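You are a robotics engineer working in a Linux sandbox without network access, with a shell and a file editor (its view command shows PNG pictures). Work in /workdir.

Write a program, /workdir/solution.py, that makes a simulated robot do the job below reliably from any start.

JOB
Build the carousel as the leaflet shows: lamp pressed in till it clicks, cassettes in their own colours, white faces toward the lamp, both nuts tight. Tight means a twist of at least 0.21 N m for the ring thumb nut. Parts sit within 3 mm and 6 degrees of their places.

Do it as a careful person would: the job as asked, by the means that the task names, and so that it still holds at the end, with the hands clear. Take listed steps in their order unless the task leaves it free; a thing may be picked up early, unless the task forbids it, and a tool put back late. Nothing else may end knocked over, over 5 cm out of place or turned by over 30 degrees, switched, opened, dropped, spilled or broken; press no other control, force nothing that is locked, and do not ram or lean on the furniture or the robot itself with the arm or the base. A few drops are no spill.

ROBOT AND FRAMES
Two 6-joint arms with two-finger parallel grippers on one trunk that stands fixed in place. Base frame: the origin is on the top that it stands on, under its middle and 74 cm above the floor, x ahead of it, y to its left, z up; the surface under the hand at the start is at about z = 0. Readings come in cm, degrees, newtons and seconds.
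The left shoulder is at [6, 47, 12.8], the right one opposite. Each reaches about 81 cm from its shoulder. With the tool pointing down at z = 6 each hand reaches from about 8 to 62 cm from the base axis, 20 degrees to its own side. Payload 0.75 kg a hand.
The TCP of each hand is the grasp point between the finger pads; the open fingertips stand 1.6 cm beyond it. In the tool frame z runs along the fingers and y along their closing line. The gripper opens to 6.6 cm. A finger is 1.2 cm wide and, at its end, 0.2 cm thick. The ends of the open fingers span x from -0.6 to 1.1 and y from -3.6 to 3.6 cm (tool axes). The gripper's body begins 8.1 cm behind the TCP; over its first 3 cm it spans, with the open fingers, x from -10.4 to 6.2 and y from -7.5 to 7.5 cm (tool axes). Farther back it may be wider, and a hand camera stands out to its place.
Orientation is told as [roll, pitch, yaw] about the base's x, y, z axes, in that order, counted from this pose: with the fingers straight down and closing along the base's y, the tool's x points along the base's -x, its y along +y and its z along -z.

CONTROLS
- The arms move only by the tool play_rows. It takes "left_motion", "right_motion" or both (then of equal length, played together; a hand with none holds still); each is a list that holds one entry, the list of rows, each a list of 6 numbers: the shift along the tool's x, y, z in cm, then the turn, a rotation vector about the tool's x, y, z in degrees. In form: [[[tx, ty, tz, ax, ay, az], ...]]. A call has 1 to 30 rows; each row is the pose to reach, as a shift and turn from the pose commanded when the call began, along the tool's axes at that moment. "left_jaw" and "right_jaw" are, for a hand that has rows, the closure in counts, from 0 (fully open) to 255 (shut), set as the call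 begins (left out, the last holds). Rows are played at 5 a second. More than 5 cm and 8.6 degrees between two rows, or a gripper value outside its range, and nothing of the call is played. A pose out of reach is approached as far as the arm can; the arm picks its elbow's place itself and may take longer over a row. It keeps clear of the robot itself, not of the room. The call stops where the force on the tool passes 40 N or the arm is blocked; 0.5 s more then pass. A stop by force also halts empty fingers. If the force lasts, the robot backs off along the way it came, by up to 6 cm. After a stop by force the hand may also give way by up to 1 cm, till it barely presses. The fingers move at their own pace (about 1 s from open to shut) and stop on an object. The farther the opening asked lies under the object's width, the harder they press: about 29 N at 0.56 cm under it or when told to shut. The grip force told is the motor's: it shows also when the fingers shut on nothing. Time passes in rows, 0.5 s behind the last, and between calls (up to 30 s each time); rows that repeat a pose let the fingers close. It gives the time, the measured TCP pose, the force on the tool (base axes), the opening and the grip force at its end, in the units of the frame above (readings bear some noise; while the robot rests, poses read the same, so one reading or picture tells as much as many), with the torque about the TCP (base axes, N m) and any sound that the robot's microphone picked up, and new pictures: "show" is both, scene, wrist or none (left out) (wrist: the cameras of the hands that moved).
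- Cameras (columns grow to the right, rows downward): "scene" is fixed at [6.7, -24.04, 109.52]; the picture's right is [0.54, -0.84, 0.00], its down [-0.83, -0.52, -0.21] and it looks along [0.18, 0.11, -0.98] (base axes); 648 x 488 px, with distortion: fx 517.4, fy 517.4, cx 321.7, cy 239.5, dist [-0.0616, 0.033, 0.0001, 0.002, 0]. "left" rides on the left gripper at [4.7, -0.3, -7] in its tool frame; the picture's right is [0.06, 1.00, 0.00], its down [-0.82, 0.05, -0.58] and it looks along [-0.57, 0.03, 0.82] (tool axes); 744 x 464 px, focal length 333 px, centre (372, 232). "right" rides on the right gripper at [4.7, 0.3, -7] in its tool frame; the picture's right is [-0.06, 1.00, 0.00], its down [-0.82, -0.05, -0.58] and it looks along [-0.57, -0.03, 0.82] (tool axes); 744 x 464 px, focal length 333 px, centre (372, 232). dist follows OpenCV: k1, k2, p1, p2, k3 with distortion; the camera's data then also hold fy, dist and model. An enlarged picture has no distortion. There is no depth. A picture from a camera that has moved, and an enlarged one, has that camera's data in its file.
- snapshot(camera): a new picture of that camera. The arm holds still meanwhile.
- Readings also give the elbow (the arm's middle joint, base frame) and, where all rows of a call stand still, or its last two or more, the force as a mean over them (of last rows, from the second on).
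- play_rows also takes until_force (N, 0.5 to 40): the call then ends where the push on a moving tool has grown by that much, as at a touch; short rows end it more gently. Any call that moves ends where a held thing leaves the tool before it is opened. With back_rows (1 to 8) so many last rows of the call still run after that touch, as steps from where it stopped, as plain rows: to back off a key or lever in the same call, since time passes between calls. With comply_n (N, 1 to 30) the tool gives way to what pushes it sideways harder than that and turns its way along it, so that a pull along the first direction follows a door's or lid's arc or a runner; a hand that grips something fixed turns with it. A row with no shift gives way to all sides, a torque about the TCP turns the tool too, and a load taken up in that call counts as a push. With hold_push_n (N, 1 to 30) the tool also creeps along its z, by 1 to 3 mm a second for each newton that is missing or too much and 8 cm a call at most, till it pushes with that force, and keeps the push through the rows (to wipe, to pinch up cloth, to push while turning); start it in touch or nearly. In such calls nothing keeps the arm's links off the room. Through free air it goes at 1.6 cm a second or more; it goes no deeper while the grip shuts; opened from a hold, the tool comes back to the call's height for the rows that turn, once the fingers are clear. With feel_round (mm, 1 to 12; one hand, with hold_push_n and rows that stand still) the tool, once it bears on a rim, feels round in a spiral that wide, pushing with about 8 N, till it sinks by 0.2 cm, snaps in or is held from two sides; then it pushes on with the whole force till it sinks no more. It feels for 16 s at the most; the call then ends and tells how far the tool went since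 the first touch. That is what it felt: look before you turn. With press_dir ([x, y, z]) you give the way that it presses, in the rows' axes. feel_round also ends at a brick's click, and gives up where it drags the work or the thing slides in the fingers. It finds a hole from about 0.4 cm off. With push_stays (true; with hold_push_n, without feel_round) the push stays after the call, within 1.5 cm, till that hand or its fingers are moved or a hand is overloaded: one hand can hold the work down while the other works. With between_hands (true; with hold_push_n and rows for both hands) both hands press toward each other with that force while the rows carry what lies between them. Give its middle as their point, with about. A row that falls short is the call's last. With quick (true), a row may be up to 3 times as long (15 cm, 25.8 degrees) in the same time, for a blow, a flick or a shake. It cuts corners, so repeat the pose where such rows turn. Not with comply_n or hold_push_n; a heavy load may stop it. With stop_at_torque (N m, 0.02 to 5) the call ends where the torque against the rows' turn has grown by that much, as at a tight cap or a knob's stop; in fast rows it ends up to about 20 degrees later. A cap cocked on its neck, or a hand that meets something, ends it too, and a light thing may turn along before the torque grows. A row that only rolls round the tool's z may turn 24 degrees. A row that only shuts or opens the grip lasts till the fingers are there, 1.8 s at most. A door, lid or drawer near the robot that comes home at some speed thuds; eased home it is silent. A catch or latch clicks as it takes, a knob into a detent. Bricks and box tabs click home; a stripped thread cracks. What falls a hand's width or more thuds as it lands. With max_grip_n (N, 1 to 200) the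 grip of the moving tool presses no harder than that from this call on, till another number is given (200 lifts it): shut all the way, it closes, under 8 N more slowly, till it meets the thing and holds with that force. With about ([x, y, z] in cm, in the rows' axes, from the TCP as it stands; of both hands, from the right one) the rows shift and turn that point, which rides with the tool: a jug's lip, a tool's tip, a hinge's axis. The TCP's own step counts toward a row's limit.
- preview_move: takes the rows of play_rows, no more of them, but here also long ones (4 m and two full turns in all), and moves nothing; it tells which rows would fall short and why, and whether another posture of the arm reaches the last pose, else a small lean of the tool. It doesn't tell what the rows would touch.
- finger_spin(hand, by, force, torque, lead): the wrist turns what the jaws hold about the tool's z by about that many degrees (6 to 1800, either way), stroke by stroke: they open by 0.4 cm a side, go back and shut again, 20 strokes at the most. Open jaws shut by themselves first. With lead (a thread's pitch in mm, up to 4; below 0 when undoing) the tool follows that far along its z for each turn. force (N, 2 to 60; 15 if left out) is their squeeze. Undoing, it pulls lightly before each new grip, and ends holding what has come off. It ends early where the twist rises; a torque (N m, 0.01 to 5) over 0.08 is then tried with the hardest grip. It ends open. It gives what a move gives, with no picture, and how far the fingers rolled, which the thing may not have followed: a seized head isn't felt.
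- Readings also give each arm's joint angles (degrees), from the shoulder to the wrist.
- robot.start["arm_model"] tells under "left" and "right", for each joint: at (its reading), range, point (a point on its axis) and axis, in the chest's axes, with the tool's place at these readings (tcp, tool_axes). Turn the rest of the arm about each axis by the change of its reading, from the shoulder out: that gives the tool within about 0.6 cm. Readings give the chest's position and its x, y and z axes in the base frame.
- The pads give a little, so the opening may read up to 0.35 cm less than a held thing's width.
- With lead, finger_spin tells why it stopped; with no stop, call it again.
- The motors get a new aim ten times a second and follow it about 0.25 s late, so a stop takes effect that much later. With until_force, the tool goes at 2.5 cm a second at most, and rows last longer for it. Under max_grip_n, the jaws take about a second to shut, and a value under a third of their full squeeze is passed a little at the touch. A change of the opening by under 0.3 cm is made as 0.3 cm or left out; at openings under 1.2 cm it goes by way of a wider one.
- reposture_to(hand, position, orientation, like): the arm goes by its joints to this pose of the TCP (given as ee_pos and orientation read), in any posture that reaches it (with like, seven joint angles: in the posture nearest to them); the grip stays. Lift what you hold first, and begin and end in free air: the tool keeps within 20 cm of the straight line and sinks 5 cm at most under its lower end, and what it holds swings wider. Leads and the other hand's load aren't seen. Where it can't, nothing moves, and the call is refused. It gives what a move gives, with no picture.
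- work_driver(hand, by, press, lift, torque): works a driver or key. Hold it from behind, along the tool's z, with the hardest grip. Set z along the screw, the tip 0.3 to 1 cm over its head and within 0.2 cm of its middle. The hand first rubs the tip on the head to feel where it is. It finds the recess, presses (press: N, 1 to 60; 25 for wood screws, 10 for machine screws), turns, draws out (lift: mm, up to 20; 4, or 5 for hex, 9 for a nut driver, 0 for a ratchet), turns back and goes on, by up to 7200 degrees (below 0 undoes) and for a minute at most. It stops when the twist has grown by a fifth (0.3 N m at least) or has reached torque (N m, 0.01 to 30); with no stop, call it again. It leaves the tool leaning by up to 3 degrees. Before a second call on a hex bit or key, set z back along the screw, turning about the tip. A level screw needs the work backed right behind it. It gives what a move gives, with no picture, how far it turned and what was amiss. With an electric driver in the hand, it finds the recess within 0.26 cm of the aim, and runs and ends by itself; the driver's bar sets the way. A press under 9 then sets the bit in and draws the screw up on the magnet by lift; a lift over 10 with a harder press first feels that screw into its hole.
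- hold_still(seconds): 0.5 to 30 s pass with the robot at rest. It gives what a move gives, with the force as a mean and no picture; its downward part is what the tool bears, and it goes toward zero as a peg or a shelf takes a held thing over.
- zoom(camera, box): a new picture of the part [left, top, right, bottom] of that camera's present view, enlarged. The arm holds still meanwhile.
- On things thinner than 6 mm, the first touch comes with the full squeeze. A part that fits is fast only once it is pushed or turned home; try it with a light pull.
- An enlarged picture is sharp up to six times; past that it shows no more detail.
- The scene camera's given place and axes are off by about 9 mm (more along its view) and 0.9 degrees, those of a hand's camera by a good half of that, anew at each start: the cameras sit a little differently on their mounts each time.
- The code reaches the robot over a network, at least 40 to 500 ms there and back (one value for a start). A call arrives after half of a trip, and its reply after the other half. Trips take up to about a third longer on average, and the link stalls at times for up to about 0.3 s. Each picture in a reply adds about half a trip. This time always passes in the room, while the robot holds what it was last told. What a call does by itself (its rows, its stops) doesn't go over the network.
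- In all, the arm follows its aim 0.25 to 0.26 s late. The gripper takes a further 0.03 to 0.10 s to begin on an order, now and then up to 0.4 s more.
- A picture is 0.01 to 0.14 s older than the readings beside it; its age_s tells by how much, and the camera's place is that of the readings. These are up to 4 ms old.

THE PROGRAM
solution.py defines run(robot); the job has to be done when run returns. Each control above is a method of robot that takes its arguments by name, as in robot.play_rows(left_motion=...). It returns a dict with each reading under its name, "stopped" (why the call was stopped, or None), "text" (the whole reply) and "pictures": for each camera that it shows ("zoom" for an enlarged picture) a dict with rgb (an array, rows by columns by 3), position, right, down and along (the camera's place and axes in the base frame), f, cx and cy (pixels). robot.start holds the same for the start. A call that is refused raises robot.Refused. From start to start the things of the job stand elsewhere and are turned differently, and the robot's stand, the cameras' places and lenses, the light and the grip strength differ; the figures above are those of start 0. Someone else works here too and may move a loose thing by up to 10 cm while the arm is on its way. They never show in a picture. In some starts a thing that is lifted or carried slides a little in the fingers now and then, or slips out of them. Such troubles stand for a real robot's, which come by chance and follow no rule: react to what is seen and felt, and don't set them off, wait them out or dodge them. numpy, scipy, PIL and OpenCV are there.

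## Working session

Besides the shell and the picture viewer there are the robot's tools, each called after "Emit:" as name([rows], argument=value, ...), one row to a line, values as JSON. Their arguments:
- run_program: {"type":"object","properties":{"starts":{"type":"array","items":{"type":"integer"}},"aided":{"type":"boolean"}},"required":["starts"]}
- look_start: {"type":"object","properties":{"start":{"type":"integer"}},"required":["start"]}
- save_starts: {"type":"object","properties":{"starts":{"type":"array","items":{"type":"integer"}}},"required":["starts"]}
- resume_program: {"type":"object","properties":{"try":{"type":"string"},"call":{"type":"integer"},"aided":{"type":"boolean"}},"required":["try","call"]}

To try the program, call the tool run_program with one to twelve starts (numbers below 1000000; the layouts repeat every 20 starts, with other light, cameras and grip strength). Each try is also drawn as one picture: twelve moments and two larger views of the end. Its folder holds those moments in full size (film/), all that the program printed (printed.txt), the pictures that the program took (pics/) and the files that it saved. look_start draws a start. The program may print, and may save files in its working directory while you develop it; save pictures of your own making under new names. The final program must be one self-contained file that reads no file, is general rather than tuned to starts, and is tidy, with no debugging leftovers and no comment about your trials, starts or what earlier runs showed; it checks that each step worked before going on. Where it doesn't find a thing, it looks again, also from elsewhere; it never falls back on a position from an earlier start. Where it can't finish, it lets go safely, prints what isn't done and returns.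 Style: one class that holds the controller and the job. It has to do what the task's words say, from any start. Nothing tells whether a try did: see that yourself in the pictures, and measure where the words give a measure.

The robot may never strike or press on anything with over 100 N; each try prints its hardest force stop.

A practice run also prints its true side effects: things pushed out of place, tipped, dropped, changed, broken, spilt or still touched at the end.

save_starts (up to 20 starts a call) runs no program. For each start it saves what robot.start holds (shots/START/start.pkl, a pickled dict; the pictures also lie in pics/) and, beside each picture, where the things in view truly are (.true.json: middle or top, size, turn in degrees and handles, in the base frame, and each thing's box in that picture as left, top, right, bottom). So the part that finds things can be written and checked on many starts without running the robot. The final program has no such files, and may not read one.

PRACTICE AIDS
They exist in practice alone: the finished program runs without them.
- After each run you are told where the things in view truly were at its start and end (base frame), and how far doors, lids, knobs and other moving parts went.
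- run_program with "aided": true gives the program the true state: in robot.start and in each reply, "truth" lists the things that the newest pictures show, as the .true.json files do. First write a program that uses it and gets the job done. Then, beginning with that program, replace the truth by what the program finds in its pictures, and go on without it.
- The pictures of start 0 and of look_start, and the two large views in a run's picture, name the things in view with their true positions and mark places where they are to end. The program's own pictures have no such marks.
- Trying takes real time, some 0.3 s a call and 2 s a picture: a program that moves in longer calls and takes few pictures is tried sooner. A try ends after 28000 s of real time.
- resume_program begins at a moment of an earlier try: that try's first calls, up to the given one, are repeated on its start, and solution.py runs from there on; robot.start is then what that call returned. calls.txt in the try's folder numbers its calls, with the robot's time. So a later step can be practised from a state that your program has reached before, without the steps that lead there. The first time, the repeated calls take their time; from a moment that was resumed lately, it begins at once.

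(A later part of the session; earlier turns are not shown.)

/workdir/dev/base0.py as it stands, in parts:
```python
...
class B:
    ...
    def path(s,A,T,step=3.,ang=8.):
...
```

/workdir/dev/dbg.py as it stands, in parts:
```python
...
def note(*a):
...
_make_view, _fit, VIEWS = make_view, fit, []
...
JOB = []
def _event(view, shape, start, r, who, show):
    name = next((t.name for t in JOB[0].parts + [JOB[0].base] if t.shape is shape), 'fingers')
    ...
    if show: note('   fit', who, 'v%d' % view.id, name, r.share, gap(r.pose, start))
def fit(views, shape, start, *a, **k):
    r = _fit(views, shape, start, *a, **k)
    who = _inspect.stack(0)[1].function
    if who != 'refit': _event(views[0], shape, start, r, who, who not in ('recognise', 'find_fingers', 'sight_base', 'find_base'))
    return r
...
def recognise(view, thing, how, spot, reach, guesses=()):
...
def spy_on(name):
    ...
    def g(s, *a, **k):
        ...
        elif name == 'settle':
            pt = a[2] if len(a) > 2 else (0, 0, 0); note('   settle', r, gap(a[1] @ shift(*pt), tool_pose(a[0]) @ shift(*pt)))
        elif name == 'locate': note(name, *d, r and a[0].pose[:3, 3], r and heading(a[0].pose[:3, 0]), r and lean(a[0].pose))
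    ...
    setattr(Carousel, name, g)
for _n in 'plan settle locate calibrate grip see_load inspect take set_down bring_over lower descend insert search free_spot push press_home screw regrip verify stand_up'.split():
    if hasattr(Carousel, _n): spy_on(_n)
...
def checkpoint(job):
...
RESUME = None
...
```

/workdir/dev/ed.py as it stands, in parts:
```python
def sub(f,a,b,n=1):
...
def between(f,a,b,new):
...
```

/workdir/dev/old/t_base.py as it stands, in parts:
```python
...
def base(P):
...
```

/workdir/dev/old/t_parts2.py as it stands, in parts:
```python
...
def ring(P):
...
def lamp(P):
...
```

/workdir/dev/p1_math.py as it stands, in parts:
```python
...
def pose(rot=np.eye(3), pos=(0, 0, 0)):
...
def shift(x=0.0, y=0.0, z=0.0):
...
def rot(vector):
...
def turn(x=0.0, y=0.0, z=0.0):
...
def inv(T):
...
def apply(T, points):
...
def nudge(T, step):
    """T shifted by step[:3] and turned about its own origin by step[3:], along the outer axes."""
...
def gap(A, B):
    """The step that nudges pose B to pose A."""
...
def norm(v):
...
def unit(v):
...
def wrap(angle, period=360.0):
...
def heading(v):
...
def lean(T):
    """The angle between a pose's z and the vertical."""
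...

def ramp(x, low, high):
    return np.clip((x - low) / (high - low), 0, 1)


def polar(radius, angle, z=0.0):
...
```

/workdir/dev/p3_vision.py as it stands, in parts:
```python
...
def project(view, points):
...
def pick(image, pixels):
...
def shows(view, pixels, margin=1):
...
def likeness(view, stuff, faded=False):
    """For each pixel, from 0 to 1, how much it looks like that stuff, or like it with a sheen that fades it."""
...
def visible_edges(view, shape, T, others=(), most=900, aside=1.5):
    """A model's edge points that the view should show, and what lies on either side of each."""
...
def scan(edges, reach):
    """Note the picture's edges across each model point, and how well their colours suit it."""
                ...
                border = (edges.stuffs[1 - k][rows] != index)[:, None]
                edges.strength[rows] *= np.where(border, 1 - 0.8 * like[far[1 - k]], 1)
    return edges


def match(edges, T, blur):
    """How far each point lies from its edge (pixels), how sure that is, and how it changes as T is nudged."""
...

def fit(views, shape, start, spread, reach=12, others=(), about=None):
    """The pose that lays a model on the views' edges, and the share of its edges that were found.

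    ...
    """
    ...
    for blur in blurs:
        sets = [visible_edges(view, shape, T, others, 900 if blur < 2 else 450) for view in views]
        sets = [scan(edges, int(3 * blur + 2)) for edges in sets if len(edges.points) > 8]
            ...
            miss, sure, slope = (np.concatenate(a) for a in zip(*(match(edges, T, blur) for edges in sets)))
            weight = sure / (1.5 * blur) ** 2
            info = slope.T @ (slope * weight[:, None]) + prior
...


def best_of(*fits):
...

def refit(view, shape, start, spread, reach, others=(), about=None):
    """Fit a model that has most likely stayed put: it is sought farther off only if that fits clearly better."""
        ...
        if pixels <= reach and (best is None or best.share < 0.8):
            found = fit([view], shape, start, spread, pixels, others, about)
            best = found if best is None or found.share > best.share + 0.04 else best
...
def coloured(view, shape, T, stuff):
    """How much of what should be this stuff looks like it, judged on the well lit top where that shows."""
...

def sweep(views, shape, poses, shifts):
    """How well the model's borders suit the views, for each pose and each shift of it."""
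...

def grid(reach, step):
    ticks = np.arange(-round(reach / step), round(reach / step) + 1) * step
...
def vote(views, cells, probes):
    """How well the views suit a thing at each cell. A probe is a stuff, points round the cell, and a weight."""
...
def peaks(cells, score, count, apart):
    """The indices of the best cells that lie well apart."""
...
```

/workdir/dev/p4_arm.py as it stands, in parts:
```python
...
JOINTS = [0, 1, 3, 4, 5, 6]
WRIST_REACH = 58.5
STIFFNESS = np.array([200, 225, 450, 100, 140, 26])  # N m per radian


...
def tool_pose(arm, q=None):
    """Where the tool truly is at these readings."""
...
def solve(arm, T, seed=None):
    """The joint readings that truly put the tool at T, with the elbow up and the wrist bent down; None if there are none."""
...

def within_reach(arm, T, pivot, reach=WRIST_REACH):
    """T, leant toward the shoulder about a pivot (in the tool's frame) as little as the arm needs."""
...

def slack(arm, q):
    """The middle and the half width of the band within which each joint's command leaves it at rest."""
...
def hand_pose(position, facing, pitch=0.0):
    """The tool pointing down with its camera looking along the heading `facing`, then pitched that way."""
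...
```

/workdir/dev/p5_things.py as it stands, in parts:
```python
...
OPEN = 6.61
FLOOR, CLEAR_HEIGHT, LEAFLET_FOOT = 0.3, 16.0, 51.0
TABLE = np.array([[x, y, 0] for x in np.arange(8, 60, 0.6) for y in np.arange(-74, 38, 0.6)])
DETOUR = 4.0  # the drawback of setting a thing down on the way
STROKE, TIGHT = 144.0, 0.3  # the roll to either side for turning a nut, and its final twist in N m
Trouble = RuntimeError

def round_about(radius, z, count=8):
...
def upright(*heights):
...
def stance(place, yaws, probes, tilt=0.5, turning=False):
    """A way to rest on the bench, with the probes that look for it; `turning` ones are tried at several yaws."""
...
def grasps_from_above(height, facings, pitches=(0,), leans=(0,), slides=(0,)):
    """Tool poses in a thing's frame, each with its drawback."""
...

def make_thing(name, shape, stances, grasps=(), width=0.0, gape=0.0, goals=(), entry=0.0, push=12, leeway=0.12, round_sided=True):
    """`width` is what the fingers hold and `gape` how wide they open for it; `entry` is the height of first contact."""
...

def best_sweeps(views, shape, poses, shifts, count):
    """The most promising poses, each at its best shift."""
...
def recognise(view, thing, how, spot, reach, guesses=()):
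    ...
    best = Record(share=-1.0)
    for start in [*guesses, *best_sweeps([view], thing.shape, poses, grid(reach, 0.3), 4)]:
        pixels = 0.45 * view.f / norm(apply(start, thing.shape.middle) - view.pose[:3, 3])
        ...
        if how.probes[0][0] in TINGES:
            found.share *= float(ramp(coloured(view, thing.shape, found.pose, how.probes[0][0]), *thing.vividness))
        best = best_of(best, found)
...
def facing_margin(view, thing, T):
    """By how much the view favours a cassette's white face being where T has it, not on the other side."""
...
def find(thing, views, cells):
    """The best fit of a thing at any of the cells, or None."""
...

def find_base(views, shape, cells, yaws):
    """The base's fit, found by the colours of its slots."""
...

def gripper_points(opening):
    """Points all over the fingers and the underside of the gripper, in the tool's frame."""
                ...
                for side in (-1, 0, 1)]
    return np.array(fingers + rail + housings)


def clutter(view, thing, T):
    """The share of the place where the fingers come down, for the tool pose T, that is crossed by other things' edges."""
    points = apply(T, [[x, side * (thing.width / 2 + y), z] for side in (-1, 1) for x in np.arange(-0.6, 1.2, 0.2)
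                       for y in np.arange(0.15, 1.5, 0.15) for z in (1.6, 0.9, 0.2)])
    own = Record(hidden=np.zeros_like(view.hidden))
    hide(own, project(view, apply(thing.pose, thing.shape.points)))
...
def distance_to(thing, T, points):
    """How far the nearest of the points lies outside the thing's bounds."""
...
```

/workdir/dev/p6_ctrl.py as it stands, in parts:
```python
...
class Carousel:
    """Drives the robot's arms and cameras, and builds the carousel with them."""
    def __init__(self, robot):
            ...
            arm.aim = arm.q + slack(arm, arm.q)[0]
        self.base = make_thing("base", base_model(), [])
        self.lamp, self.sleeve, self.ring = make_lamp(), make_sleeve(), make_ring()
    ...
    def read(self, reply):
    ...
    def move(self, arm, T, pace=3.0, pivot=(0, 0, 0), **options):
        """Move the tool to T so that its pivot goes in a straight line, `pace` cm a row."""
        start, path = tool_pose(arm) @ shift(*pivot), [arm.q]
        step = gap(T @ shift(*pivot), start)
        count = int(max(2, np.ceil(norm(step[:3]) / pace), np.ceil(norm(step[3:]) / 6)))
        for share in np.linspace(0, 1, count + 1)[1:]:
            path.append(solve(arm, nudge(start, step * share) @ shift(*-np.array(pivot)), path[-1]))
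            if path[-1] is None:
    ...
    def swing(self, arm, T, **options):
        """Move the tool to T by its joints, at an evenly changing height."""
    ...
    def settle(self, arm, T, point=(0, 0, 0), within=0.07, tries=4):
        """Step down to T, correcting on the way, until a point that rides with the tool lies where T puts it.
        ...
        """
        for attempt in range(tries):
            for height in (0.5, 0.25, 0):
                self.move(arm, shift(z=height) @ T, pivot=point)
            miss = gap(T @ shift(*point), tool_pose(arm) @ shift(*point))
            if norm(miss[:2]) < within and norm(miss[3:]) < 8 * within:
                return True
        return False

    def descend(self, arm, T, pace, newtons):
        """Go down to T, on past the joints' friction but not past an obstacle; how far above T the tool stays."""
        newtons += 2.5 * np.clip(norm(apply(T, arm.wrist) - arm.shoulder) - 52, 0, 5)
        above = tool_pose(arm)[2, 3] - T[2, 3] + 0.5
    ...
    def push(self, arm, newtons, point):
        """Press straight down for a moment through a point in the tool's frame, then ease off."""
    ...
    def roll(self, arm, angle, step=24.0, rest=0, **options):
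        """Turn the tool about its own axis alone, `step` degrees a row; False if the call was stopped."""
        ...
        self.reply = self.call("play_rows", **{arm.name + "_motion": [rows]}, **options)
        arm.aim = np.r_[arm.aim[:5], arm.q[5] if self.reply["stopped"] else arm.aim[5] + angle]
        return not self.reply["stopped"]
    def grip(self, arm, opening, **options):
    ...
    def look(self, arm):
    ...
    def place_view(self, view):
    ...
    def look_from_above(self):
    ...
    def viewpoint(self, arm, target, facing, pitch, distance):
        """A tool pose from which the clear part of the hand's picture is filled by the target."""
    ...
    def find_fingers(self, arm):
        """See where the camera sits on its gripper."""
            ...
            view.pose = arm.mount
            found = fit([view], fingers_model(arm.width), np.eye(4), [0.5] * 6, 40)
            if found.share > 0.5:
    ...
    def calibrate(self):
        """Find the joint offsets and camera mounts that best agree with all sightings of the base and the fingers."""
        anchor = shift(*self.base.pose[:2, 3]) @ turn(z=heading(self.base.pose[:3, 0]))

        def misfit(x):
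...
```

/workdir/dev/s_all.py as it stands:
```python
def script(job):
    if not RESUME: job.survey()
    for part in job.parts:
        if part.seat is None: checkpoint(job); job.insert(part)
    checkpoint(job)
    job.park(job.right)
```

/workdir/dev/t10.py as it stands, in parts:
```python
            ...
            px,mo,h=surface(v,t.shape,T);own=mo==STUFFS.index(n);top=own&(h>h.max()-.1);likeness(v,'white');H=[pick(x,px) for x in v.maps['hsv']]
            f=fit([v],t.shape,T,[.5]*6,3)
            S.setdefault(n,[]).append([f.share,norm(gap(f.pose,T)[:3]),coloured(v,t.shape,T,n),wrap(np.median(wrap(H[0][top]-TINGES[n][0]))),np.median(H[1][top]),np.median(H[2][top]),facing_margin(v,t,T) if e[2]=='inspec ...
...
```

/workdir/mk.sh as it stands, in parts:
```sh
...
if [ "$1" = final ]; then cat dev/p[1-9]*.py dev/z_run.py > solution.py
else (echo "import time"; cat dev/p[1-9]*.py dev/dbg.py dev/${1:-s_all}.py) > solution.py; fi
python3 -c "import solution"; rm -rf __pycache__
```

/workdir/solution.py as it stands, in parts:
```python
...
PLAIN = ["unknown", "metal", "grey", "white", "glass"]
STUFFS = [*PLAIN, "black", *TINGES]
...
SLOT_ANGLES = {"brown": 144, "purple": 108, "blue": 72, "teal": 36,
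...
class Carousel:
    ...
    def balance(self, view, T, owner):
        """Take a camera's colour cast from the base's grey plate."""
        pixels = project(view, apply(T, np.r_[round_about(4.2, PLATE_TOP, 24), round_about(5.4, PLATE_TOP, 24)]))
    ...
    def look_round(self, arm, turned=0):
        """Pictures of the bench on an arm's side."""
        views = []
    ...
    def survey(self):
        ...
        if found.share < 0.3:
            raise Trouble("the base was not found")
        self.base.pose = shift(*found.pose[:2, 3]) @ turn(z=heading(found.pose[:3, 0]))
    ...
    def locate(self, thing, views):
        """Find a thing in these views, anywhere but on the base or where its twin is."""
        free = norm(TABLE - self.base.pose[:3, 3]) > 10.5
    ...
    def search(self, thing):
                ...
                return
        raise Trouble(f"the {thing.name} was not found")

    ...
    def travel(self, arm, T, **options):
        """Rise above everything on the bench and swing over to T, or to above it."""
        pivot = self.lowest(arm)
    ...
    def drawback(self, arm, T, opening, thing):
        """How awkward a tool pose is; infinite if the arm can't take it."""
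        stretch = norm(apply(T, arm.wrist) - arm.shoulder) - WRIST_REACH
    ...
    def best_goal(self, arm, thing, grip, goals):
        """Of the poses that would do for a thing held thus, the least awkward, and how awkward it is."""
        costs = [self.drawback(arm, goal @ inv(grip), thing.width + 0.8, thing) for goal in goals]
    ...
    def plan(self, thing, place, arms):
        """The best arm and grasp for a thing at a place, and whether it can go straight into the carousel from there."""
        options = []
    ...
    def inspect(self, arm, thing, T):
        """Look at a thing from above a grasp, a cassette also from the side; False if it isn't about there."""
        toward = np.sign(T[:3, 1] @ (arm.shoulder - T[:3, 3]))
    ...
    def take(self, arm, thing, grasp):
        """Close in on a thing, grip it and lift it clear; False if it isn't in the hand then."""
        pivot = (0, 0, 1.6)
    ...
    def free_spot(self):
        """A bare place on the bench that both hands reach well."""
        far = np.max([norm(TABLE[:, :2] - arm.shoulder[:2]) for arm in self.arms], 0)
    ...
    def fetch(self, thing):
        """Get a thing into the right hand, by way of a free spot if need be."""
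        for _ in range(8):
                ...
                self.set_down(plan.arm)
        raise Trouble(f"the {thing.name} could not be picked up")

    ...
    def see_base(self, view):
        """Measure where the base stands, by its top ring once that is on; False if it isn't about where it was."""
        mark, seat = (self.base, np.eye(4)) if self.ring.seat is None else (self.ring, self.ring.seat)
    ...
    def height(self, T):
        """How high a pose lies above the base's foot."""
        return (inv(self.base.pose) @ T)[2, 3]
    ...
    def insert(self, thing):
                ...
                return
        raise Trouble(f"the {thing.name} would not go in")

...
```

```bash
cd /workdir && cp -r dev dev_bak_ctx4 && cat > dev/p7_job.py <<'E'

    # ------------------------------------------------------------ surveying the bench

    def park(self, *arms):
        for arm in arms:
            self.travel(arm, hand_pose(arm.shoulder * [1, 1, 0] + [17, -4 * arm.side, 30], 0))

    def balance(self, view, T, owner):
        """Take a camera's colour cast from the base's grey plate."""
        pixels = project(view, apply(T, np.r_[round_about(4.2, PLATE_TOP, 24), round_about(5.4, PLATE_TOP, 24)]))
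        if shows(view, pixels).sum() > 12:
            grey = np.median(pick(view.rgb, pixels[shows(view, pixels)]), 0) + 1
            owner.tint[:] = np.clip(grey / grey.mean(), 0.85, 1.15)
            view.maps = {}

    def look_round(self, arm, turned=0):
        """Pictures of the bench on an arm's side."""
        views = []
        for azimuth, out, facing in LOOKOUTS[arm.name]:
            position = arm.shoulder * [1, 1, 0] + polar(out, -arm.side * (azimuth + turned / 4), 30)
            self.travel(arm, hand_pose(position, -arm.side * (azimuth + facing + turned), 4), rest=1)
            views.append(self.look(arm))
        self.park(arm)
        return views

    def look_everywhere(self):
        """Yields new pictures of the bench: from above, then from both hands, from more and more sides."""
        self.park(*self.arms)
        yield [self.look_from_above()]
        for turned in (0, 30, -30):
            yield self.look_round(self.right, turned) + self.look_round(self.left, turned)

    def place_base(self, T):
        self.base.pose = T
        for part in self.parts:
            if part.seat is not None:
                part.pose = T @ part.seat

    def search_base(self):
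        """Find roughly where the base stands."""
        for views in self.look_everywhere():
            found = best_of(*(find_base(view, self.base.shape, TABLE[::3]) for view in views))
            if found.share > 0.3:
                return self.place_base(level(found.pose))
        raise Trouble("the base was not found")

    def sight_base(self, arm, facing, pitch, distance):
        """Look at the base from one side; the picture and the base's fit in it."""
        facing += heading(self.base.pose[:3, 3] - arm.shoulder)
        self.travel(arm, self.viewpoint(arm, apply(self.base.pose, [0, 0, PLATE_TOP]), facing, pitch, distance), rest=2)
        view = self.look(arm)
        found = fit(view, self.base.shape, self.base.pose, [2, 2, 2, 4, 4, 4], 14)
        if found.share < 0.6:
            found = best_of(found, find_base(view, self.base.shape, level(self.base.pose)[:3, 3] + grid(14, 1)))
        return view, found

    def learn_arms(self):
        """Calibrate both arms on the base; False if the sightings disagree, as when the base was moved meanwhile."""
        self.sightings, self.views = [s for s in self.sightings if s.q is None], []
        for arm in (self.right, self.left):
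            seen = 0
            for shot in BASE_SHOTS[arm.name]:
                view, found = self.sight_base(arm, *shot)
                self.views.append(view)
                if found.share > 0.45:
                    seen += 1
                    self.balance(view, found.pose, arm)
                    self.sightings.append(Record(arm=arm, q=view.q, seen=inv(view.pose) @ found.pose))
                    if self.calibrate() > 12:
                        return False
            if seen < len(BASE_SHOTS[arm.name]) / 2:
                return False
            self.views += self.look_round(arm)
        return True

    def survey(self):
        """Calibrate the arms and cameras, and find the base and the parts."""
        for arm in self.arms:
            self.park(arm)
            self.find_fingers(arm)
        for _ in range(4):
            self.search_base()
            if self.learn_arms():
                break
        else:
            raise Trouble("the arms could not be calibrated")
        for view in self.views:
            self.place_view(view)
        overhead = self.look_from_above()
        found = find_base(overhead, self.base.shape, self.base.pose[:3, 3] + grid(5, 1))
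        if found.share > 0.3:
            self.balance(overhead, found.pose, self.scene)
            self.scene.error = shift(*(self.base.pose[:3, 3] - found.pose[:3, 3]))
            overhead.pose = self.scene.error @ overhead.pose
        self.views.append(overhead)
        for part in self.parts:
            self.locate(part, self.views)

    def locate(self, thing, views):
        """Find a thing in these views, anywhere but on the base or where its twin is."""
        free = norm(TABLE - self.base.pose[:3, 3]) > 10.5
        for nut in self.nuts:
            if thing in self.nuts and nut is not thing and nut.pose is not None and nut.seat is None:
                free &= norm(TABLE[:, :2] - nut.pose[:2, 3]) > 2.2
        for spot in thing.not_at:
            free &= norm(TABLE[:, :2] - spot) > 2
        found = find(thing, views, TABLE[free])
        thing.pose, thing.stance = (found.pose, found.stance) if found else (None, None)
        thing.view, thing.failed = None, []
        return found is not None

    def search(self, thing):
        """Look for a thing afresh."""
        views = []
        for more in self.look_everywhere():
            views += more
            if len(views) > 1 and self.locate(thing, views):
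                self.views = views[:7]
                return
        raise Trouble(f"the {thing.name} was not found")

    # ------------------------------------------------------------ choosing grasps

    def room(self, T, opening, thing):
        """How much room the gripper has at T: from the other things, the posts, the bench, the leaflet and the trunk."""
        own = gripper_points(opening)
        points = apply(T, own)
        x, y, z = points.T
        local = apply(inv(self.base.pose), points)
        posts = np.maximum(norm(np.c_[np.abs(local[:, 0]) - PITCH_RADIUS, local[:, 1]]) - 0.75, local[:, 2] - STUD_TOP)
        leaflet = np.maximum(LEAFLET_FOOT - x + 0.5 * z, np.abs(y - self.base.pose[1, 3]) - 36)
        rooms = [distance_to(other, other.pose, points) for other in self.parts
                 if other is not thing and other.pose is not None and (other is not self.ring or other.seat is None)]
        return min(*rooms, leaflet.min(), z[own[:, 2] < -1].min() - 1.5, np.hypot(x, y).min() - TRUNK_RADIUS,
                   np.inf if thing in self.nuts else posts.min())

    def drawback(self, arm, T, opening, thing):
        """How awkward a tool pose is; infinite if the arm can't take it."""
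        q = solve(arm, T) if stretch(arm, T) < 1 else None
        if q is None or abs(q[5]) > 160:
            return np.inf
        posture = abs(q[5]) / 200 + max(0, 25 - q[4]) / 5 + max(0, abs(q[3]) - 60) / 20
        return 2.5 * max(0, stretch(arm, T) + 1.2) + posture + 12 * max(0, 0.5 - self.room(T, opening, thing))

    def best_goal(self, arm, thing, grip, goals):
        """Of the poses that would do for a thing held thus, the least awkward, and how awkward it is."""
        costs = [self.drawback(arm, goal @ inv(grip), span(thing, inv(grip)) + 0.8, thing) for goal in goals]
        return goals[int(np.argmin(costs))], min(costs)

    def plan(self, thing, place, arms):
        """The best arm and grasp for a thing at a place, and whether it can go straight into the carousel from there."""
        options = []
        for grasp, cost in grasps_for(thing, place):
            T = place @ grasp
            cost += sum(2 * ramp(abs(T[:3, 1] @ tried[:3, 1]), 0.7, 0.95) * ramp(norm(gap(T, tried)[:3]), 2, 1)
                        for tried in thing.failed)
            if T[2, 3] < 4 and thing is not self.ring and thing.view is not None:
                cost += 30 * clutter(thing.view, thing, grasp)
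            options += [(cost + 2.5 * max(0, stretch(arm, T) + 1.2), cost, arm, grasp) for arm in arms if stretch(arm, T) < 1]
        best = Record(cost=np.inf, arm=None, grasp=None, direct=False)
        goals = [self.base.pose @ goal for goal in thing.goals[::1 + len(thing.goals) // 10]]
        for bound, cost, arm, grasp in sorted(options, key=lambda option: option[0]):
            plain = arm is self.right and (thing is self.lamp or thing is self.ring or grasp[2, 2] < -0.999)
            if bound + DETOUR * (not plain) >= best.cost - 0.1 or (thing is self.lamp and not plain):
                continue
            cost += self.drawback(arm, place @ grasp, gape(thing, grasp), thing)
            onward = self.best_goal(arm, thing, inv(grasp), goals)[1] / 4 if plain and cost < best.cost else np.inf
            direct = onward < (20 if thing is self.lamp else DETOUR + 2)
            cost += onward if direct or thing is self.lamp else DETOUR + 2 * plain
            if cost < best.cost:
                best = Record(cost=cost, arm=arm, grasp=grasp, direct=direct)
        return best

    # ------------------------------------------------------------ carrying

    def travel(self, arm, T, **options):
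        """Rise above everything on the bench and swing over to T, or to above it."""
        pivot, now, other = lowest(arm), tool_pose(arm), self.arms[arm is self.left]

        def raised(low):
            return within_reach(arm, shift(z=max(0, CLEAR_HEIGHT - apply(low, pivot)[2])) @ low, pivot)

        if apply(now, pivot)[2] < CLEAR_HEIGHT - 0.8:
            self.move(arm, raised(now), pivot=pivot)
        there = tool_pose(other)[:2, 3]
        near = norm(there - T[:2, 3]) < 32 and abs(there[1]) < 40
        if near or (other.side * there[1] < 12 and other.side * T[1, 3] > -12):
            self.park(other)
        if not self.swing(arm, raised(T), **options) and arm.load is None:
            self.swing(arm, raised(T), **options)

    def inspect(self, arm, thing, T):
        """Look at a thing from above a grasp, a cassette also from the side; False if it isn't about there."""
        toward = np.sign(T[:3, 1] @ (arm.shoulder - T[:3, 3]))
        for aside in (0,) if thing.round_sided else (7, -7, 10):
            self.travel(arm, T @ shift(0.5, aside * toward, -12), opening=OPEN, rest=1)
            view = self.look(arm)
            found = recognise(view, thing, thing.stance, apply(thing.pose, thing.shape.middle), 2.1, [thing.pose])
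            if found.share < 0.3:
                continue
            turned = wrap(heading(found.pose[:3, 0]) - heading(thing.pose[:3, 0]), 180)
            thing.pose, thing.view = same_way(thing, found.pose), view
            if thing.round_sided or facing_margin(view, thing, thing.pose) > 0.3:
                return True
            T = pose(rot((0, 0, turned)) @ T[:3, :3], T[:3, 3])
        return False

    def take(self, arm, thing, grasp):
        """Close in on a thing, grip it and lift it clear; False if it isn't in the hand then."""
        self.travel(arm, shift(z=4) @ thing.pose @ grasp, opening=max(gape(thing, grasp), 3.2))
        self.move(arm, shift(z=4) @ thing.pose @ grasp, pivot=FINGERTIP, rest=1)
        found = refit(self.look(arm), thing.shape, thing.pose, thing.stance.spread, 28)
        if found.share < 0.4 or norm(gap(found.pose, thing.pose)[:3]) > 1.5:
            thing.failed.append(thing.pose @ grasp)
            return False
        thing.pose, T = found.pose, found.pose @ grasp
        top = apply(thing.pose, thing.shape.points)[:, 2].max()
        self.grip(arm, gape(thing, grasp))
        self.settle(arm, shift(z=top + 0.4 - apply(T, FINGERTIP)[2]) @ T, FINGERTIP, 0.15)
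        if self.descend(arm, T, 0.8, 10) < 0.5:
            self.move(arm, T)
            self.grip(arm, 0)
        if abs(arm.width - span(thing, grasp)) > 0.5:
            self.grip(arm, gape(thing, grasp))
            thing.failed.append(T)
            return False
        thing.view, thing.failed, thing.not_at = None, [], []
        arm.load, arm.grip = thing, inv(tool_pose(arm)) @ thing.pose
        arm.grip = shift(y=-apply(arm.grip, grasp[:3, 3])[1]) @ arm.grip
        self.move(arm, shift(z=2.5) @ tool_pose(arm), 0.8, lowest(arm))
        return self.holds(arm)

    def holds(self, arm):
        """Whether the hand still has its load; one that was lost low down is expected there, else it must be sought."""
        if arm.load is not None and abs(arm.width - span(arm.load, inv(arm.grip))) > 0.6:
            last = tool_pose(arm) @ arm.grip
            arm.load.pose, arm.load = last if last[2, 3] < 4 else None, None
        return arm.load is not None

    def see_load(self, arm, view):
        """Measure how the thing lies in the hand, also if it has slid there."""
        if not self.holds(arm):
            return False
        found = Record(share=0.0)
        for tilt in (0, 12, -12, 24, -24):
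            if found.share < 0.5:
                start = view.tool @ turn(y=tilt) @ arm.grip
                found = best_of(found, refit(view, arm.load.shape, start, [0.4, 0.1, 0.4, 2, 4, 2], 50, about=view.tool))
        if found.share > 0.4:
            arm.grip = inv(view.tool) @ found.pose
        return found.share > 0.4

    def withdraw(self, arm, opening):
        self.grip(arm, min(OPEN, opening), max_grip_n=200)
        self.move(arm, shift(z=3.5) @ tool_pose(arm), 1.2, FINGERTIP, rest=1)

    def let_go(self, arm):
        thing, arm.load = arm.load, None
        thing.pose = tool_pose(arm) @ arm.grip
        self.withdraw(arm, span(thing, inv(arm.grip)) + 1.0)

    def free_spot(self):
        """A bare place on the bench that both hands reach well."""
        far = np.max([norm(TABLE[:, :2] - arm.shoulder[:2]) for arm in self.arms], 0)
        near = (far < 54) & (TABLE[:, 0] > TRUNK_RADIUS + 5)
        cells, disc = TABLE[near], np.r_[round_about(1, 0), round_about(2.4, 0, 16), round_about(3.6, 0, 24)]
        cost = 20 * vote(self.views, cells, [("edge", disc, 1)]) + far[near] / 4
        for other in self.parts + [self.base]:
            if other.pose is not None and all(other is not arm.load for arm in self.arms):
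                radius = np.ptp(apply(other.pose, other.shape.points)[:, :2], axis=0).max() / 2
                cost += 3 * np.maximum(0, 6 + radius - norm(cells[:, :2] - apply(other.pose, other.shape.middle)[:2]))
        return cells[cost.argmin()]

    def set_down(self, arm):
        """Stand the thing in the hand upright on a free spot."""
        thing, spot = arm.load, self.free_spot()
        goal = min((shift(*spot) @ turn(z=yaw) for yaw in range(0, 360, 30)),
                   key=lambda place: self.drawback(arm, place @ inv(arm.grip), gape(thing, inv(arm.grip)), thing)
                   + (0 if thing.round_sided else self.plan(thing, place, [self.right]).cost))
        self.travel(arm, goal @ inv(arm.grip))
        if self.holds(arm):
            self.move(arm, shift(z=3) @ goal @ inv(arm.grip), pivot=lowest(arm), rest=1)
            self.see_load(arm, self.look(arm))
        if self.holds(arm):
            self.settle(arm, shift(z=0.6) @ goal @ inv(arm.grip), tries=1)
            self.move(arm, shift(z=-0.6) @ goal @ inv(arm.grip), 0.15, until_force=4)
            self.let_go(arm)
        thing.stance = thing.stances[0]

    def fetch(self, thing):
        """Get a thing into the right hand, by way of a free spot if need be."""
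        for _ in range(14):
            if thing.pose is None:
                self.search(thing)
            plan = self.plan(thing, thing.pose, self.arms)
            if plan.arm is None or not self.inspect(plan.arm, thing, thing.pose @ plan.grasp):
                thing.not_at = [*thing.not_at[-1:], apply(thing.pose, thing.shape.middle)[:2]]
                thing.pose = None
                continue
            plan = self.plan(thing, thing.pose, [plan.arm])
            if plan.arm is not None and self.take(plan.arm, thing, plan.grasp):
                if plan.direct:
                    return
                self.set_down(plan.arm)
        raise Trouble(f"the {thing.name} could not be picked up")

    # ------------------------------------------------------------ putting parts in

    def built(self, without=None):
        """The models and poses of what has been put together so far."""
        return [(part.shape, part.pose) for part in self.parts if part.seat is not None and part is not without]

    def height(self, T):
        """How high a pose lies above the base's foot."""
        return (inv(self.base.pose) @ T)[2, 3]

    def see_base(self, view):
        """Measure where the base stands, by its top ring once that is on; False if it isn't about where it was."""
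        mark, seat = (self.base, np.eye(4)) if self.ring.seat is None else (self.ring, self.ring.seat)
        load = [] if view.arm.load is None else [(view.arm.load.shape, view.tool @ view.arm.grip)]
        found = refit(view, mark.shape, mark.pose, [1, 1, 1, 1, 1, 3], 14, self.built(mark) + load)
        if found.share > 0.45:
            self.place_base(found.pose @ inv(seat))
        return found.share > 0.45

    def find_base_again(self):
        self.search_base()
        found = self.sight_base(self.right, 0, 0, 32)[1]
        if found.share > 0.3:
            self.place_base(found.pose)

    def over(self, goal, foot):
        """The right tool's pose that holds its load over a place on the base, its foot at this height."""
        return self.base.pose @ shift(z=foot - goal[2, 3]) @ goal @ inv(self.right.grip)

    def bring_over(self, thing, goal):
        """Hold the thing in the right hand exactly over its place; False if it or the base isn't seen as expected."""
        arm, foot = self.right, thing.entry + 0.25
        T = self.over(goal, CLEAR_HEIGHT)
        self.travel(arm, T @ shift(y=3 * np.sign(T[:3, 1] @ (arm.shoulder - T[:3, 3]))), rest=1)
        view = self.look(arm)
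        if not self.see_load(arm, view):
            if self.holds(arm):
                self.set_down(arm)
            return False
        if not self.see_base(view):
            self.find_base_again()
            return False
        self.move(arm, self.over(goal, max(foot + 0.8, 13)), 2.0, lowest(arm))
        self.move(arm, self.over(goal, foot + 0.8), 2.0, lowest(arm), rest=1)
        view = self.look(arm)
        if not self.holds(arm) or not self.see_base(view):
            return False
        if fit(view, thing.shape, view.tool @ arm.grip, [0.05] * 6, 0).share < 0.4:
            return False
        self.settle(arm, self.over(goal, foot), lowest(arm), thing.leeway)
        return self.holds(arm)

    def lower(self, thing, goal):
        """Lower the thing into its place; False if it stops on the rim."""
        self.descend(self.right, self.over(goal, goal[2, 3] - 0.25), 0.3, 12)
        depth = thing.entry - self.height(tool_pose(self.right) @ self.right.grip)
        return depth > 0.45 * (thing.entry - goal[2, 3]) and self.holds(self.right)

    def in_place(self, thing, goal):
        """Look whether the thing sits in its place."""
        view = self.look(self.right)
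        self.see_base(view)
        place, middle = self.base.pose @ goal, shift(*thing.shape.middle)
        others = self.built() + [(self.base.shape, self.base.pose)]
        found = refit(view, thing.shape, place, [0.3, 0.3, 0.5, 2, 2, 2], 28, others)
        miss = gap(found.pose @ middle, place @ middle)
        if self.right.load is None:
            thing.pose = found.pose if found.share > 0.3 else thing.pose
        return found.share > 0.3 and norm(miss[:3]) < 0.55 and norm(miss[3:5]) < 5

    def drop_in(self, thing, goal):
        """Put in a part that needs no force."""
        if not self.lower(thing, goal):
            return False
        self.let_go(self.right)
        return self.in_place(thing, goal)

    def press_in(self, lamp, goal):
        """Put the lamp into its socket and press ever harder until it clicks: first in the grip, then on its top."""
        arm, self.clicked = self.right, False
        if not (self.lower(lamp, goal) and self.in_place(lamp, goal) or self.clicked):
            return False
        for newtons in (12, 16, 20, 24):
            if not self.clicked and self.holds(arm):
                self.push(arm, newtons, lowest(arm))
        attitude = tool_pose(arm)[:3, :3]
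        if self.holds(arm):
            self.let_go(arm)
        else:
            self.withdraw(arm, lamp.width + 1.0)
        if not self.clicked and self.in_place(lamp, goal):
            tip = FINGERTIP + [0.3, 0, 0]
            top = pose(attitude, apply(lamp.pose, [0, 0, lamp.shape.size[2]])) @ shift(*-tip)
            self.grip(arm, 0)
            self.settle(arm, shift(z=0.6) @ top, tip)
            self.move(arm, top, 0.3, tip)
            for newtons in (16, 22, 28, 34):
                if not self.clicked:
                    self.push(arm, newtons, tip)
            self.withdraw(arm, 0)
        return self.clicked

    def regrip(self, nut):
        """Open, roll back and centre the hand on a nut on its stud; False if the nut isn't seen there."""
        arm = self.right
        self.grip(arm, nut.width + 1.1)
        self.roll(arm, -STROKE - arm.q[5])
        view, found, place = self.look(arm), Record(share=0.0), inv(self.base.pose) @ nut.pose
        self.see_base(view)
        for yaw in (0, 24, -24):
            if found.share < 0.55:
                start = self.base.pose @ place @ turn(z=yaw)
                found = best_of(found, refit(view, nut.shape, start, [0.2, 0.2, 0.3, 1, 1, 8], 28))
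        if found.share < 0.35:
            return False
        nut.pose = found.pose
        T = hand_pose(nut.pose[:3, 3] + [0, 0, NUT_HOLD], heading(-tool_pose(arm)[:3, 0]))
        for _ in range(4):
            self.move(arm, T)
            miss = gap(T, tool_pose(arm))
            if norm(miss[:2]) < 0.22 and abs(miss[2]) < 0.3:
                break
        return True

    def screw_on(self, nut, goal):
        """Start a nut on its stud, run it down with a light grip, and tighten it slowly with a firm one."""
        arm = self.right
        for below in (0, 0.3, 0.6, 0.8):
            if self.height(tool_pose(arm) @ arm.grip) > STUD_TOP - 0.4:
                self.move(arm, self.over(goal, STUD_TOP - below))
        if self.height(tool_pose(arm) @ arm.grip) > STUD_TOP - 0.2 or not self.holds(arm):
            return False
        self.roll(arm, max(10, STROKE - arm.q[5]), 12, stop_at_torque=TIGHT)
        place = self.base.pose @ shift(z=0.7) @ goal
        yaw = heading((tool_pose(arm) @ arm.grip)[:3, 0]) - heading(place[:3, 0])
        arm.load, nut.pose, tight = None, place @ turn(z=yaw), False
        for _ in range(30):
            if not self.regrip(nut):
                nut.pose = None
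                break
            start, seating = arm.q[5], self.height(nut.pose) < goal[2, 3] + 0.19
            self.grip(arm, 0, max_grip_n=200 if seating else 6)
            if abs(arm.width - nut.width) > 0.4:
                continue
            if seating:
                tight = not self.roll(arm, 120, 4, stop_at_torque=TIGHT)
            else:
                self.roll(arm, 2 * STROKE, stop_at_torque=0.15)
            nut.pose = nut.pose @ turn(z=start - arm.q[5])
            if tight:
                break
        self.withdraw(arm, nut.width + 1.1)
        if not tight and nut.pose is not None:
            raise Trouble(f"the {nut.name} could not be tightened")
        return tight

    def insert(self, thing):
        """Fetch a part and put it in, trying again until it is seen or felt to be home."""
        arm = self.right
        put_in = self.press_in if thing is self.lamp else self.screw_on if thing in self.nuts else self.drop_in
        for _ in range(8):
            if not self.holds(arm):
                self.fetch(thing)
            goals = [self.base.pose @ goal for goal in thing.goals]
            goal = inv(self.base.pose) @ self.best_goal(arm, thing, arm.grip, goals)[0]
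            if self.bring_over(thing, goal) and put_in(thing, goal):
                thing.seat, thing.pose = goal, self.base.pose @ goal
                return
        raise Trouble(f"the {thing.name} would not go in")

    # ------------------------------------------------------------ the job

    def clear_hands(self):
        """Put down whatever the hands hold and take them out of the way."""
        for arm in self.arms:
            try:
                if self.holds(arm):
                    self.set_down(arm)
                self.park(arm)
            except (Trouble, self.robot.Refused) as trouble:
                print(f"The {arm.name} hand could not be cleared: {trouble}.")

    def build(self):
        try:
            self.survey()
            for part in self.parts:
                self.insert(part)
            print("The carousel is built.")
        except (Trouble, self.robot.Refused) as trouble:
            missing = ", ".join(part.name for part in self.parts if part.seat is None)
            print(f"Stopped, because {trouble}. Not done: {missing}.")
        self.clear_hands()
E
cat > dev/z_run.py <<'E'


def run(robot):
    Carousel(robot).build()
E
python3 - <<'E'
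import sys,re; sys.path.insert(0,'dev')
from ed import *
# poses
sub('dev/p1_math.py',"def ramp(",'''def level(T):
    """The pose that stands upright on the bench under T."""
    return shift(*T[:2, 3]) @ turn(z=heading(T[:3, 0]))


def ramp(''')
# vision: single view
f='dev/p3_vision.py'
sub(f,"def fit(views, shape","def fit(view, shape")
sub(f,"on the views' edges, and","on the view's edges, and")
between(f,"        sets = [visible_edges(","            weight = sure",'''        edges = visible_edges(view, shape, T, others, 900 if blur < 2 else 450)
        if len(edges.points) <= 8:
            return Record(pose=start, share=0.0)
        scan(edges, int(3 * blur + 2))
        for _ in range(5):
            miss, sure, slope = match(edges, T, blur)
''')
sub(f,"like[far[1 - k]], 1)\n    return edges\n","like[far[1 - k]], 1)\n")
sub(f,"fit([view], shape","fit(view, shape")
between(f,"def sweep(views","def grid(",'''def sweep(view, shape, poses, shifts):
    """How well the model's borders suit the view, for each pose and each shift of it."""
    score = np.zeros((len(poses), len(shifts)))
    for i, T in enumerate(poses):
        aside = max(1.5, 0.25 * view.f / norm(apply(T, shape.middle) - view.pose[:3, 3]))
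        edges = visible_edges(view, shape, T, (), 120, aside)
        border = edges.stuffs[0] != edges.stuffs[1]
        if border.sum() < 8:
            continue
        world, stuffs = apply(T, edges.points[border]), edges.stuffs[:, border]
        pixels = project(view, world + shifts[:, None])
        sides = [pixels + side * edges.across[border] for side in (-aside, aside)]
        suit = ramp(norm(np.sqrt(pick(view.rgb, sides[0]) + 8.0) - np.sqrt(pick(view.rgb, sides[1]) + 8.0)), 0.3, 2.0)
        for k in (0, 1):
            for index in set(stuffs[k]) - {0}:
                rows, like = stuffs[k] == index, likeness(view, STUFFS[index])
                suit[:, rows] *= pick(like, sides[k][:, rows])
                if index >= len(PLAIN):
                    suit[:, rows] *= 1 - 0.8 * pick(like, sides[1 - k][:, rows])
        seen = shows(view, pixels)
        score[i] = (suit * seen).sum(1) / (seen.sum(1) + 20)
    return score


''')
# arm
f='dev/p4_arm.py'
sub(f,"WRIST_REACH = 58.5\n","WRIST_REACH = 58.5\nFINGERTIP = np.array([0, 0, 1.6])\n")
between(f,"def within_reach(","def slack(",'''def stretch(arm, T):
    """By how much a tool pose lies beyond the arm's easy reach."""
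    return norm(apply(T, arm.wrist) - arm.shoulder) - WRIST_REACH


def within_reach(arm, T, pivot, beyond=0.0):
    """T, leant toward the shoulder about a pivot (in the tool's frame) as little as the arm needs."""
    point = apply(T, pivot)
    axis = unit(np.cross(point - arm.shoulder, [0, 0, 1]))
    for angle in np.arange(0, 70, 0.5):
        leant = shift(*point) @ turn(*axis * angle) @ shift(*-point) @ T
        if stretch(arm, leant) <= beyond:
            break
    return leant


def lowest(arm):
    """The point of the hand or its load that hangs lowest, in the tool's frame."""
    return FINGERTIP if arm.load is None else arm.grip[:3, 3]


''')
# controller
f='dev/p6_ctrl.py'
sub(f,'''        start, path = tool_pose(arm) @ shift(*pivot), [arm.q]
        step = gap(T @ shift(*pivot), start)
''','''        start, path = tool_pose(arm) @ shift(*pivot), [arm.q]
        step = gap(within_reach(arm, T, pivot, 1.1) @ shift(*pivot), start)
''')
sub(f,"path.append(solve(arm, nudge(start, step * share) @ shift(*-np.array(pivot)), path[-1]))",
      "between = nudge(start, step * share) @ shift(*-np.array(pivot))\n            path.append(solve(arm, within_reach(arm, between, pivot, 1.4), path[-1]))")
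sub(f,"""        for attempt in range(tries):
            for height""","""        for _ in range(tries):
            for height""")
sub(f,"""            if norm(miss[:2]) < within and norm(miss[3:]) < 8 * within:
                return True
        return False
""","""            if norm(miss[:2]) < within and (norm(miss[3:]) < 8 * within or stretch(arm, T) > 1):
                break
""")
sub(f,"norm(apply(T, arm.wrist) - arm.shoulder) - 52, 0, 5)","stretch(arm, T) + 6.5, 0, 5)")
sub(f,'''        arm.aim = np.r_[arm.aim[:5], arm.q[5] if self.reply["stopped"] else arm.aim[5] + angle]''',
'''        arm.aim = arm.q + slack(arm, arm.q)[0] if self.reply["stopped"] else arm.aim + [0, 0, 0, 0, 0, angle]''')
sub(f,"fit([view], fingers","fit(view, fingers")
sub(f,"anchor = shift(*self.base.pose[:2, 3]) @ turn(z=heading(self.base.pose[:3, 0]))","anchor = level(self.base.pose)")
sub(f,'''agree with all sightings of the base and the fingers."""''','''agree with all sightings; gives the worst misfit."""''')
# things
f='dev/p5_things.py'
sub(f,"FLOOR, CLEAR_HEIGHT, LEAFLET_FOOT = 0.3, 16.0, 51.0","FLOOR, CLEAR_HEIGHT, LEAFLET_FOOT, TRUNK_RADIUS = 0.3, 16.0, 51.0, 7.0")
between(f,"STROKE, TIGHT","Trouble =",'''NUT_HOLD = 2.05  # how high above its foot a nut is held
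STROKE = 144.0  # the wrist's roll to either side in turning a nut
TIGHT = 0.28  # N m; the slow stroke that stops at this twist ends about a third above it
BASE_SHOTS = {"right": ((0, 0, 32), (-90, 0, 32), (-45, 20, 32), (45, 20, 32), (100, 0, 32)),
              "left": ((0, 25, 38), (-50, 10, 36), (50, 10, 36))}  # facing, pitch, distance
LOOKOUTS = {"right": ((25, 30, -60), (0, 24, 0), (-25, 30, 60)),
            "left": ((25, 28, 20), (55, 42, 35), (72, 40, -40))}  # azimuth and distance from the shoulder, facing
''')
between(f,"def make_thing(","def best_sweeps(",'''def lying(radius, length, probes, sides=(1,)):
    """The stances of a long thing that has fallen over; its top then lies toward -y for the first side."""
    return [stance(shift(z=FLOOR + radius) @ turn(x=90 * side) @ shift(z=-length / 2), np.arange(0, 360, 15), probes, 6, True)
            for side in sides]


def along(places, z, y=(0,)):
    return np.array([[x, aside, z] for x in places for aside in y], float)


def make_thing(name, shape, stances=(), grasps=(), width=0.0, spare=0.0, goals=(), entry=0.0, leeway=0.12, round_sided=True):
    """`width` is what the fingers hold, `spare` how much wider they open, `entry` the height at which it meets its place."""
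    return Record(name=name, shape=shape, stances=stances, grasps=grasps, width=width, spare=spare, goals=goals, entry=entry,
                  leeway=leeway, round_sided=round_sided, pose=None, stance=None, seat=None, view=None, failed=[], not_at=[])


def make_cassette(colour):
    standing = [(colour, upright(10), 1), (colour, upright(1.8, 4, 6, 7.8), 0.8), (colour, round_about(2.9, 10), -1)]
    fallen = [(colour, along((-4.3, -3, -1, 1, 3, 4.3), 1), 1),
              (colour, np.r_[along((-3, 0, 3), 0.5, (-3, 3)), along((-6.5, 6.5), 0.5)], -1)]
    stances = [stance(shift(z=FLOOR), np.arange(0, 360, 15), standing), *lying(0.6, 10, fallen, (1, -1))]
    grasps = grasps_from_above(9.2, (0, 180), (0, -12, 12, -24, 24), (0, -4, 4), (0, -0.6, 0.6))
    return make_thing(colour + " cassette", cassette_model(colour), stances, grasps, 1.2, 1.3, [slot(colour)], SLOT_TOP,
                      round_sided=False)


def make_lamp():
    probes = [("brass", upright(10.2), 1), ("white", upright(9, 2.2), 0.5), ("brass", round_about(1.3, 10), -1)]
    grasps = grasps_from_above(9.6, np.arange(0, 360, 15), np.arange(0, 41, 4))
    return make_thing("lamp", lamp_model(), [stance(shift(z=0.6), [0], probes)], grasps, 1.85, 1.75,
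                      [turn(z=yaw) @ shift(z=2.2) for yaw in range(0, 360, 15)], SOCKET_TOP)


def make_sleeve():
    probes = [("black", round_about(2.15, 11.2), 1), ("amber", upright(3.5, 5.5, 7.5), 0.8),
              ("black", round_about(3.2, 11), -0.7)]
    grasps = grasps_from_above(11.0, np.arange(0, 360, 15), np.arange(0, 31, 6))
    return make_thing("filter sleeve", sleeve_model(), [stance(shift(z=FLOOR), [0], probes)], grasps, 4.6, 1.6,
                      [turn(z=yaw) @ shift(z=PLATE_TOP) for yaw in range(0, 360, 15)], 2.77)


def make_ring():
    probes = [("edge", round_about(radius, z, 16), 1) for radius, z in ((8.7, 1.7), (6.58, 1.7), (2.8, 3.3))]
    probes += [("edge", round_about(7.65, 1.7, 16), -1.5), ("edge", round_about(4.7, 1.7), -0.5)]
    grasps = grasps_from_above(2.65, (90, 270), (0, -10, 10))
    return make_thing("top ring", ring_model(), [stance(shift(z=0.9), np.arange(0, 180, 10), probes, 5)], grasps, 5.7, 1.0,
                      [turn(z=yaw) @ shift(z=POST_TOP) for yaw in (0, 180)], STUD_TOP, 0.06)


def make_nut(name, side):
    probes = [("brass", upright(2.0), 1), ("white", round_about(1.0, 2.0), 0.5), ("brass", round_about(1.1, 2.0), -1.5)]
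    grasps = grasps_from_above(NUT_HOLD, np.arange(0, 360, 18), (0, 10, 20, 30))
    goals = [shift(PITCH_RADIUS * side, 0, POST_TOP + 0.96) @ turn(z=yaw) for yaw in range(0, 360, 15)]
    return make_thing(name, nut_model(), [stance(shift(z=FLOOR), np.arange(0, 72, 12), probes)], grasps, 2.95, 1.3,
                      goals, STUD_TOP, 0.06)


def grasps_for(thing, place):
    """The grasps for a thing at a place. One that has fallen over is taken with a lean that helps to stand it up."""
    if lean(place) < 45:
        return thing.grasps
    footward, grasps = heading(-place[:3, 2]), []
    half = thing.width / 2 if thing.round_sided else np.abs(place[2, :2]) @ thing.shape.size[:2] / 2
    for below in (0.8,) if thing.round_sided else (1.5, 3.0, 4.5):
        for about, pitch in ((0, 42), (0, 32), (0, 20), (180, -32), (180, -20)):
            rise = max(0.3 + 0.5 * abs(np.sin(np.radians(pitch))) - half, -1.0)
            tip = apply(place, [0, 0, thing.shape.size[2] - below - abs(pitch) / 60]) + [0, 0, rise]
            T = hand_pose(tip, footward + about, pitch) @ shift(-0.3, 0, -FINGERTIP[2])
            grasps.append((inv(place) @ T, (45 - abs(pitch)) / 8 + below / 5))
    return grasps


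def span(thing, grasp):
    """How wide a thing is between the fingers."""
    return thing.width if thing.round_sided or abs(grasp[1, 1]) > 0.7 else thing.shape.size[0]


def gape(thing, grasp):
    return min(OPEN, span(thing, grasp) + thing.spare)


def same_way(thing, T):
    """Of the poses that look like T, the one nearest to the thing's last known pose."""
    yaws = thing.stance.yaws
    period = 1 if len(yaws) == 1 else yaws[-1] + yaws[1]
    turned = heading(T[:3, 0]) - heading(thing.pose[:3, 0])
    return T @ turn(z=wrap(turned, period) - turned) if period < 360 else T


''')
sub(f,"def best_sweeps(views","def best_sweeps(view");sub(f,"sweep(views, shape, poses","sweep(view, shape, poses")
sub(f,"best_sweeps([view],","best_sweeps(view,");sub(f,"fit([view],","fit(view,",0)
sub(f,"""            found.share *= float(ramp(coloured(view, thing.shape, found.pose, how.probes[0][0]), *thing.vividness))""",
"""            vivid = coloured(view, thing.shape, found.pose, how.probes[0][0])
            found.share *= float(ramp(vivid, 0.15, 0.5) if thing.round_sided else ramp(vivid, 0.45, 0.75))""")
between(f,"def find_base(","def gripper_points",'''def find_base(view, shape, cells):
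    """The base's fit at one of the cells, found by the colours of its slots."""
    def probes(yaw):
        return [(colour, apply(turn(z=yaw) @ slot(colour), along((-1.2, 1.2), 1.2)), 1 / 8) for colour in SLOT_ANGLES]

    yaws = np.arange(0, 360, 10)
    scores = np.array([vote([view], cells, probes(yaw)) for yaw in yaws])
    best = Record(pose=None, share=0.0)
    for index in peaks(cells, scores.max(0), 3, 4):
        near = [shift(*cells[index]) @ turn(z=yaws[scores[:, index].argmax()] + more) for more in (-8, -4, 0, 4, 8)]
        best = best_of(best, fit(view, shape, best_sweeps(view, shape, near, grid(1.5, 0.3), 1)[0], [2, 2, 2, 4, 4, 6], 14))
        if best.share > 0.5:
            break
    return best


''')
sub(f,"    return np.array(fingers + rail + housings)","    return np.r_[fingers, rail, housings, round_about(3.5, -14), round_about(3.5, -20)]")
sub(f,'''def clutter(view, thing, T):
    """The share of the place where the fingers come down, for the tool pose T, that is crossed by other things' edges."""
    points = apply(T, [[x, side * (thing.width / 2 + y), z] for side in (-1, 1) for x in np.arange(-0.6, 1.2, 0.2)
                       for y in np.arange(0.15, 1.5, 0.15) for z in (1.6, 0.9, 0.2)])
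''','''def clutter(view, thing, grasp):
    """The share of the place where the fingers come down that is crossed by other things' edges."""
    points = np.stack(np.meshgrid(np.arange(-0.6, 1.2, 0.2), span(thing, grasp) / 2 + np.arange(0.15, 1.5, 0.15), (1.6, 0.9, 0.2)), -1)
    points = apply(thing.pose @ grasp, np.concatenate([points, points * [1, -1, 1]]).reshape(-1, 3))
''')
sub('dev/p6_ctrl.py','make_thing("base", base_model(), [])','make_thing("base", base_model())')
f='dev/dbg.py'
sub(f,"def fit(views, shape, start, *a, **k):\n    r = _fit(views,","def fit(view, shape, start, *a, **k):\n    r = _fit(view,");sub(f,"_event(views[0],","_event(view,")
sub(f,"note('   settle', r,","note('   settle', norm(gap(a[1] @ shift(*pt), tool_pose(a[0]) @ shift(*pt))[:2]) < .12,")
sub(f,"press_home screw regrip verify stand_up","press_in screw_on regrip in_place drop_in find_base_again learn_arms")
sub(f,"    for v in job.views: v.rgb","    for v in job.views: v.rgb") if "for v in job.views: v.rgb" in open(f).read() else 0
open('dev/s_all.py','w').write('''def script(job):
    insert = job.insert
    job.insert = lambda part: part.seat is None and (checkpoint(job), insert(part))
    if RESUME: job.survey = lambda: None
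    job.build()
''')
E
sed -i 's/fit(\[v\],/fit(v,/g' dev/t*.py; ./mk.sh && python3 -m pyflakes solution.py 2>&1 | head; python3 dev/t4.py 24_4 2>&1 | tail -3 | cut -c1-120
```

```text
python3.13: No module named pyflakes
yellow cassette  0.86 [ 1.01  0.41 -0.2 ] 7 0.7s
orange cassette  0.80 [ 0.27 -0.03  0.08] -2 0.7s
red cassette     0.81 [ 1.27  0.41 -0.14] -3 0.7s
```

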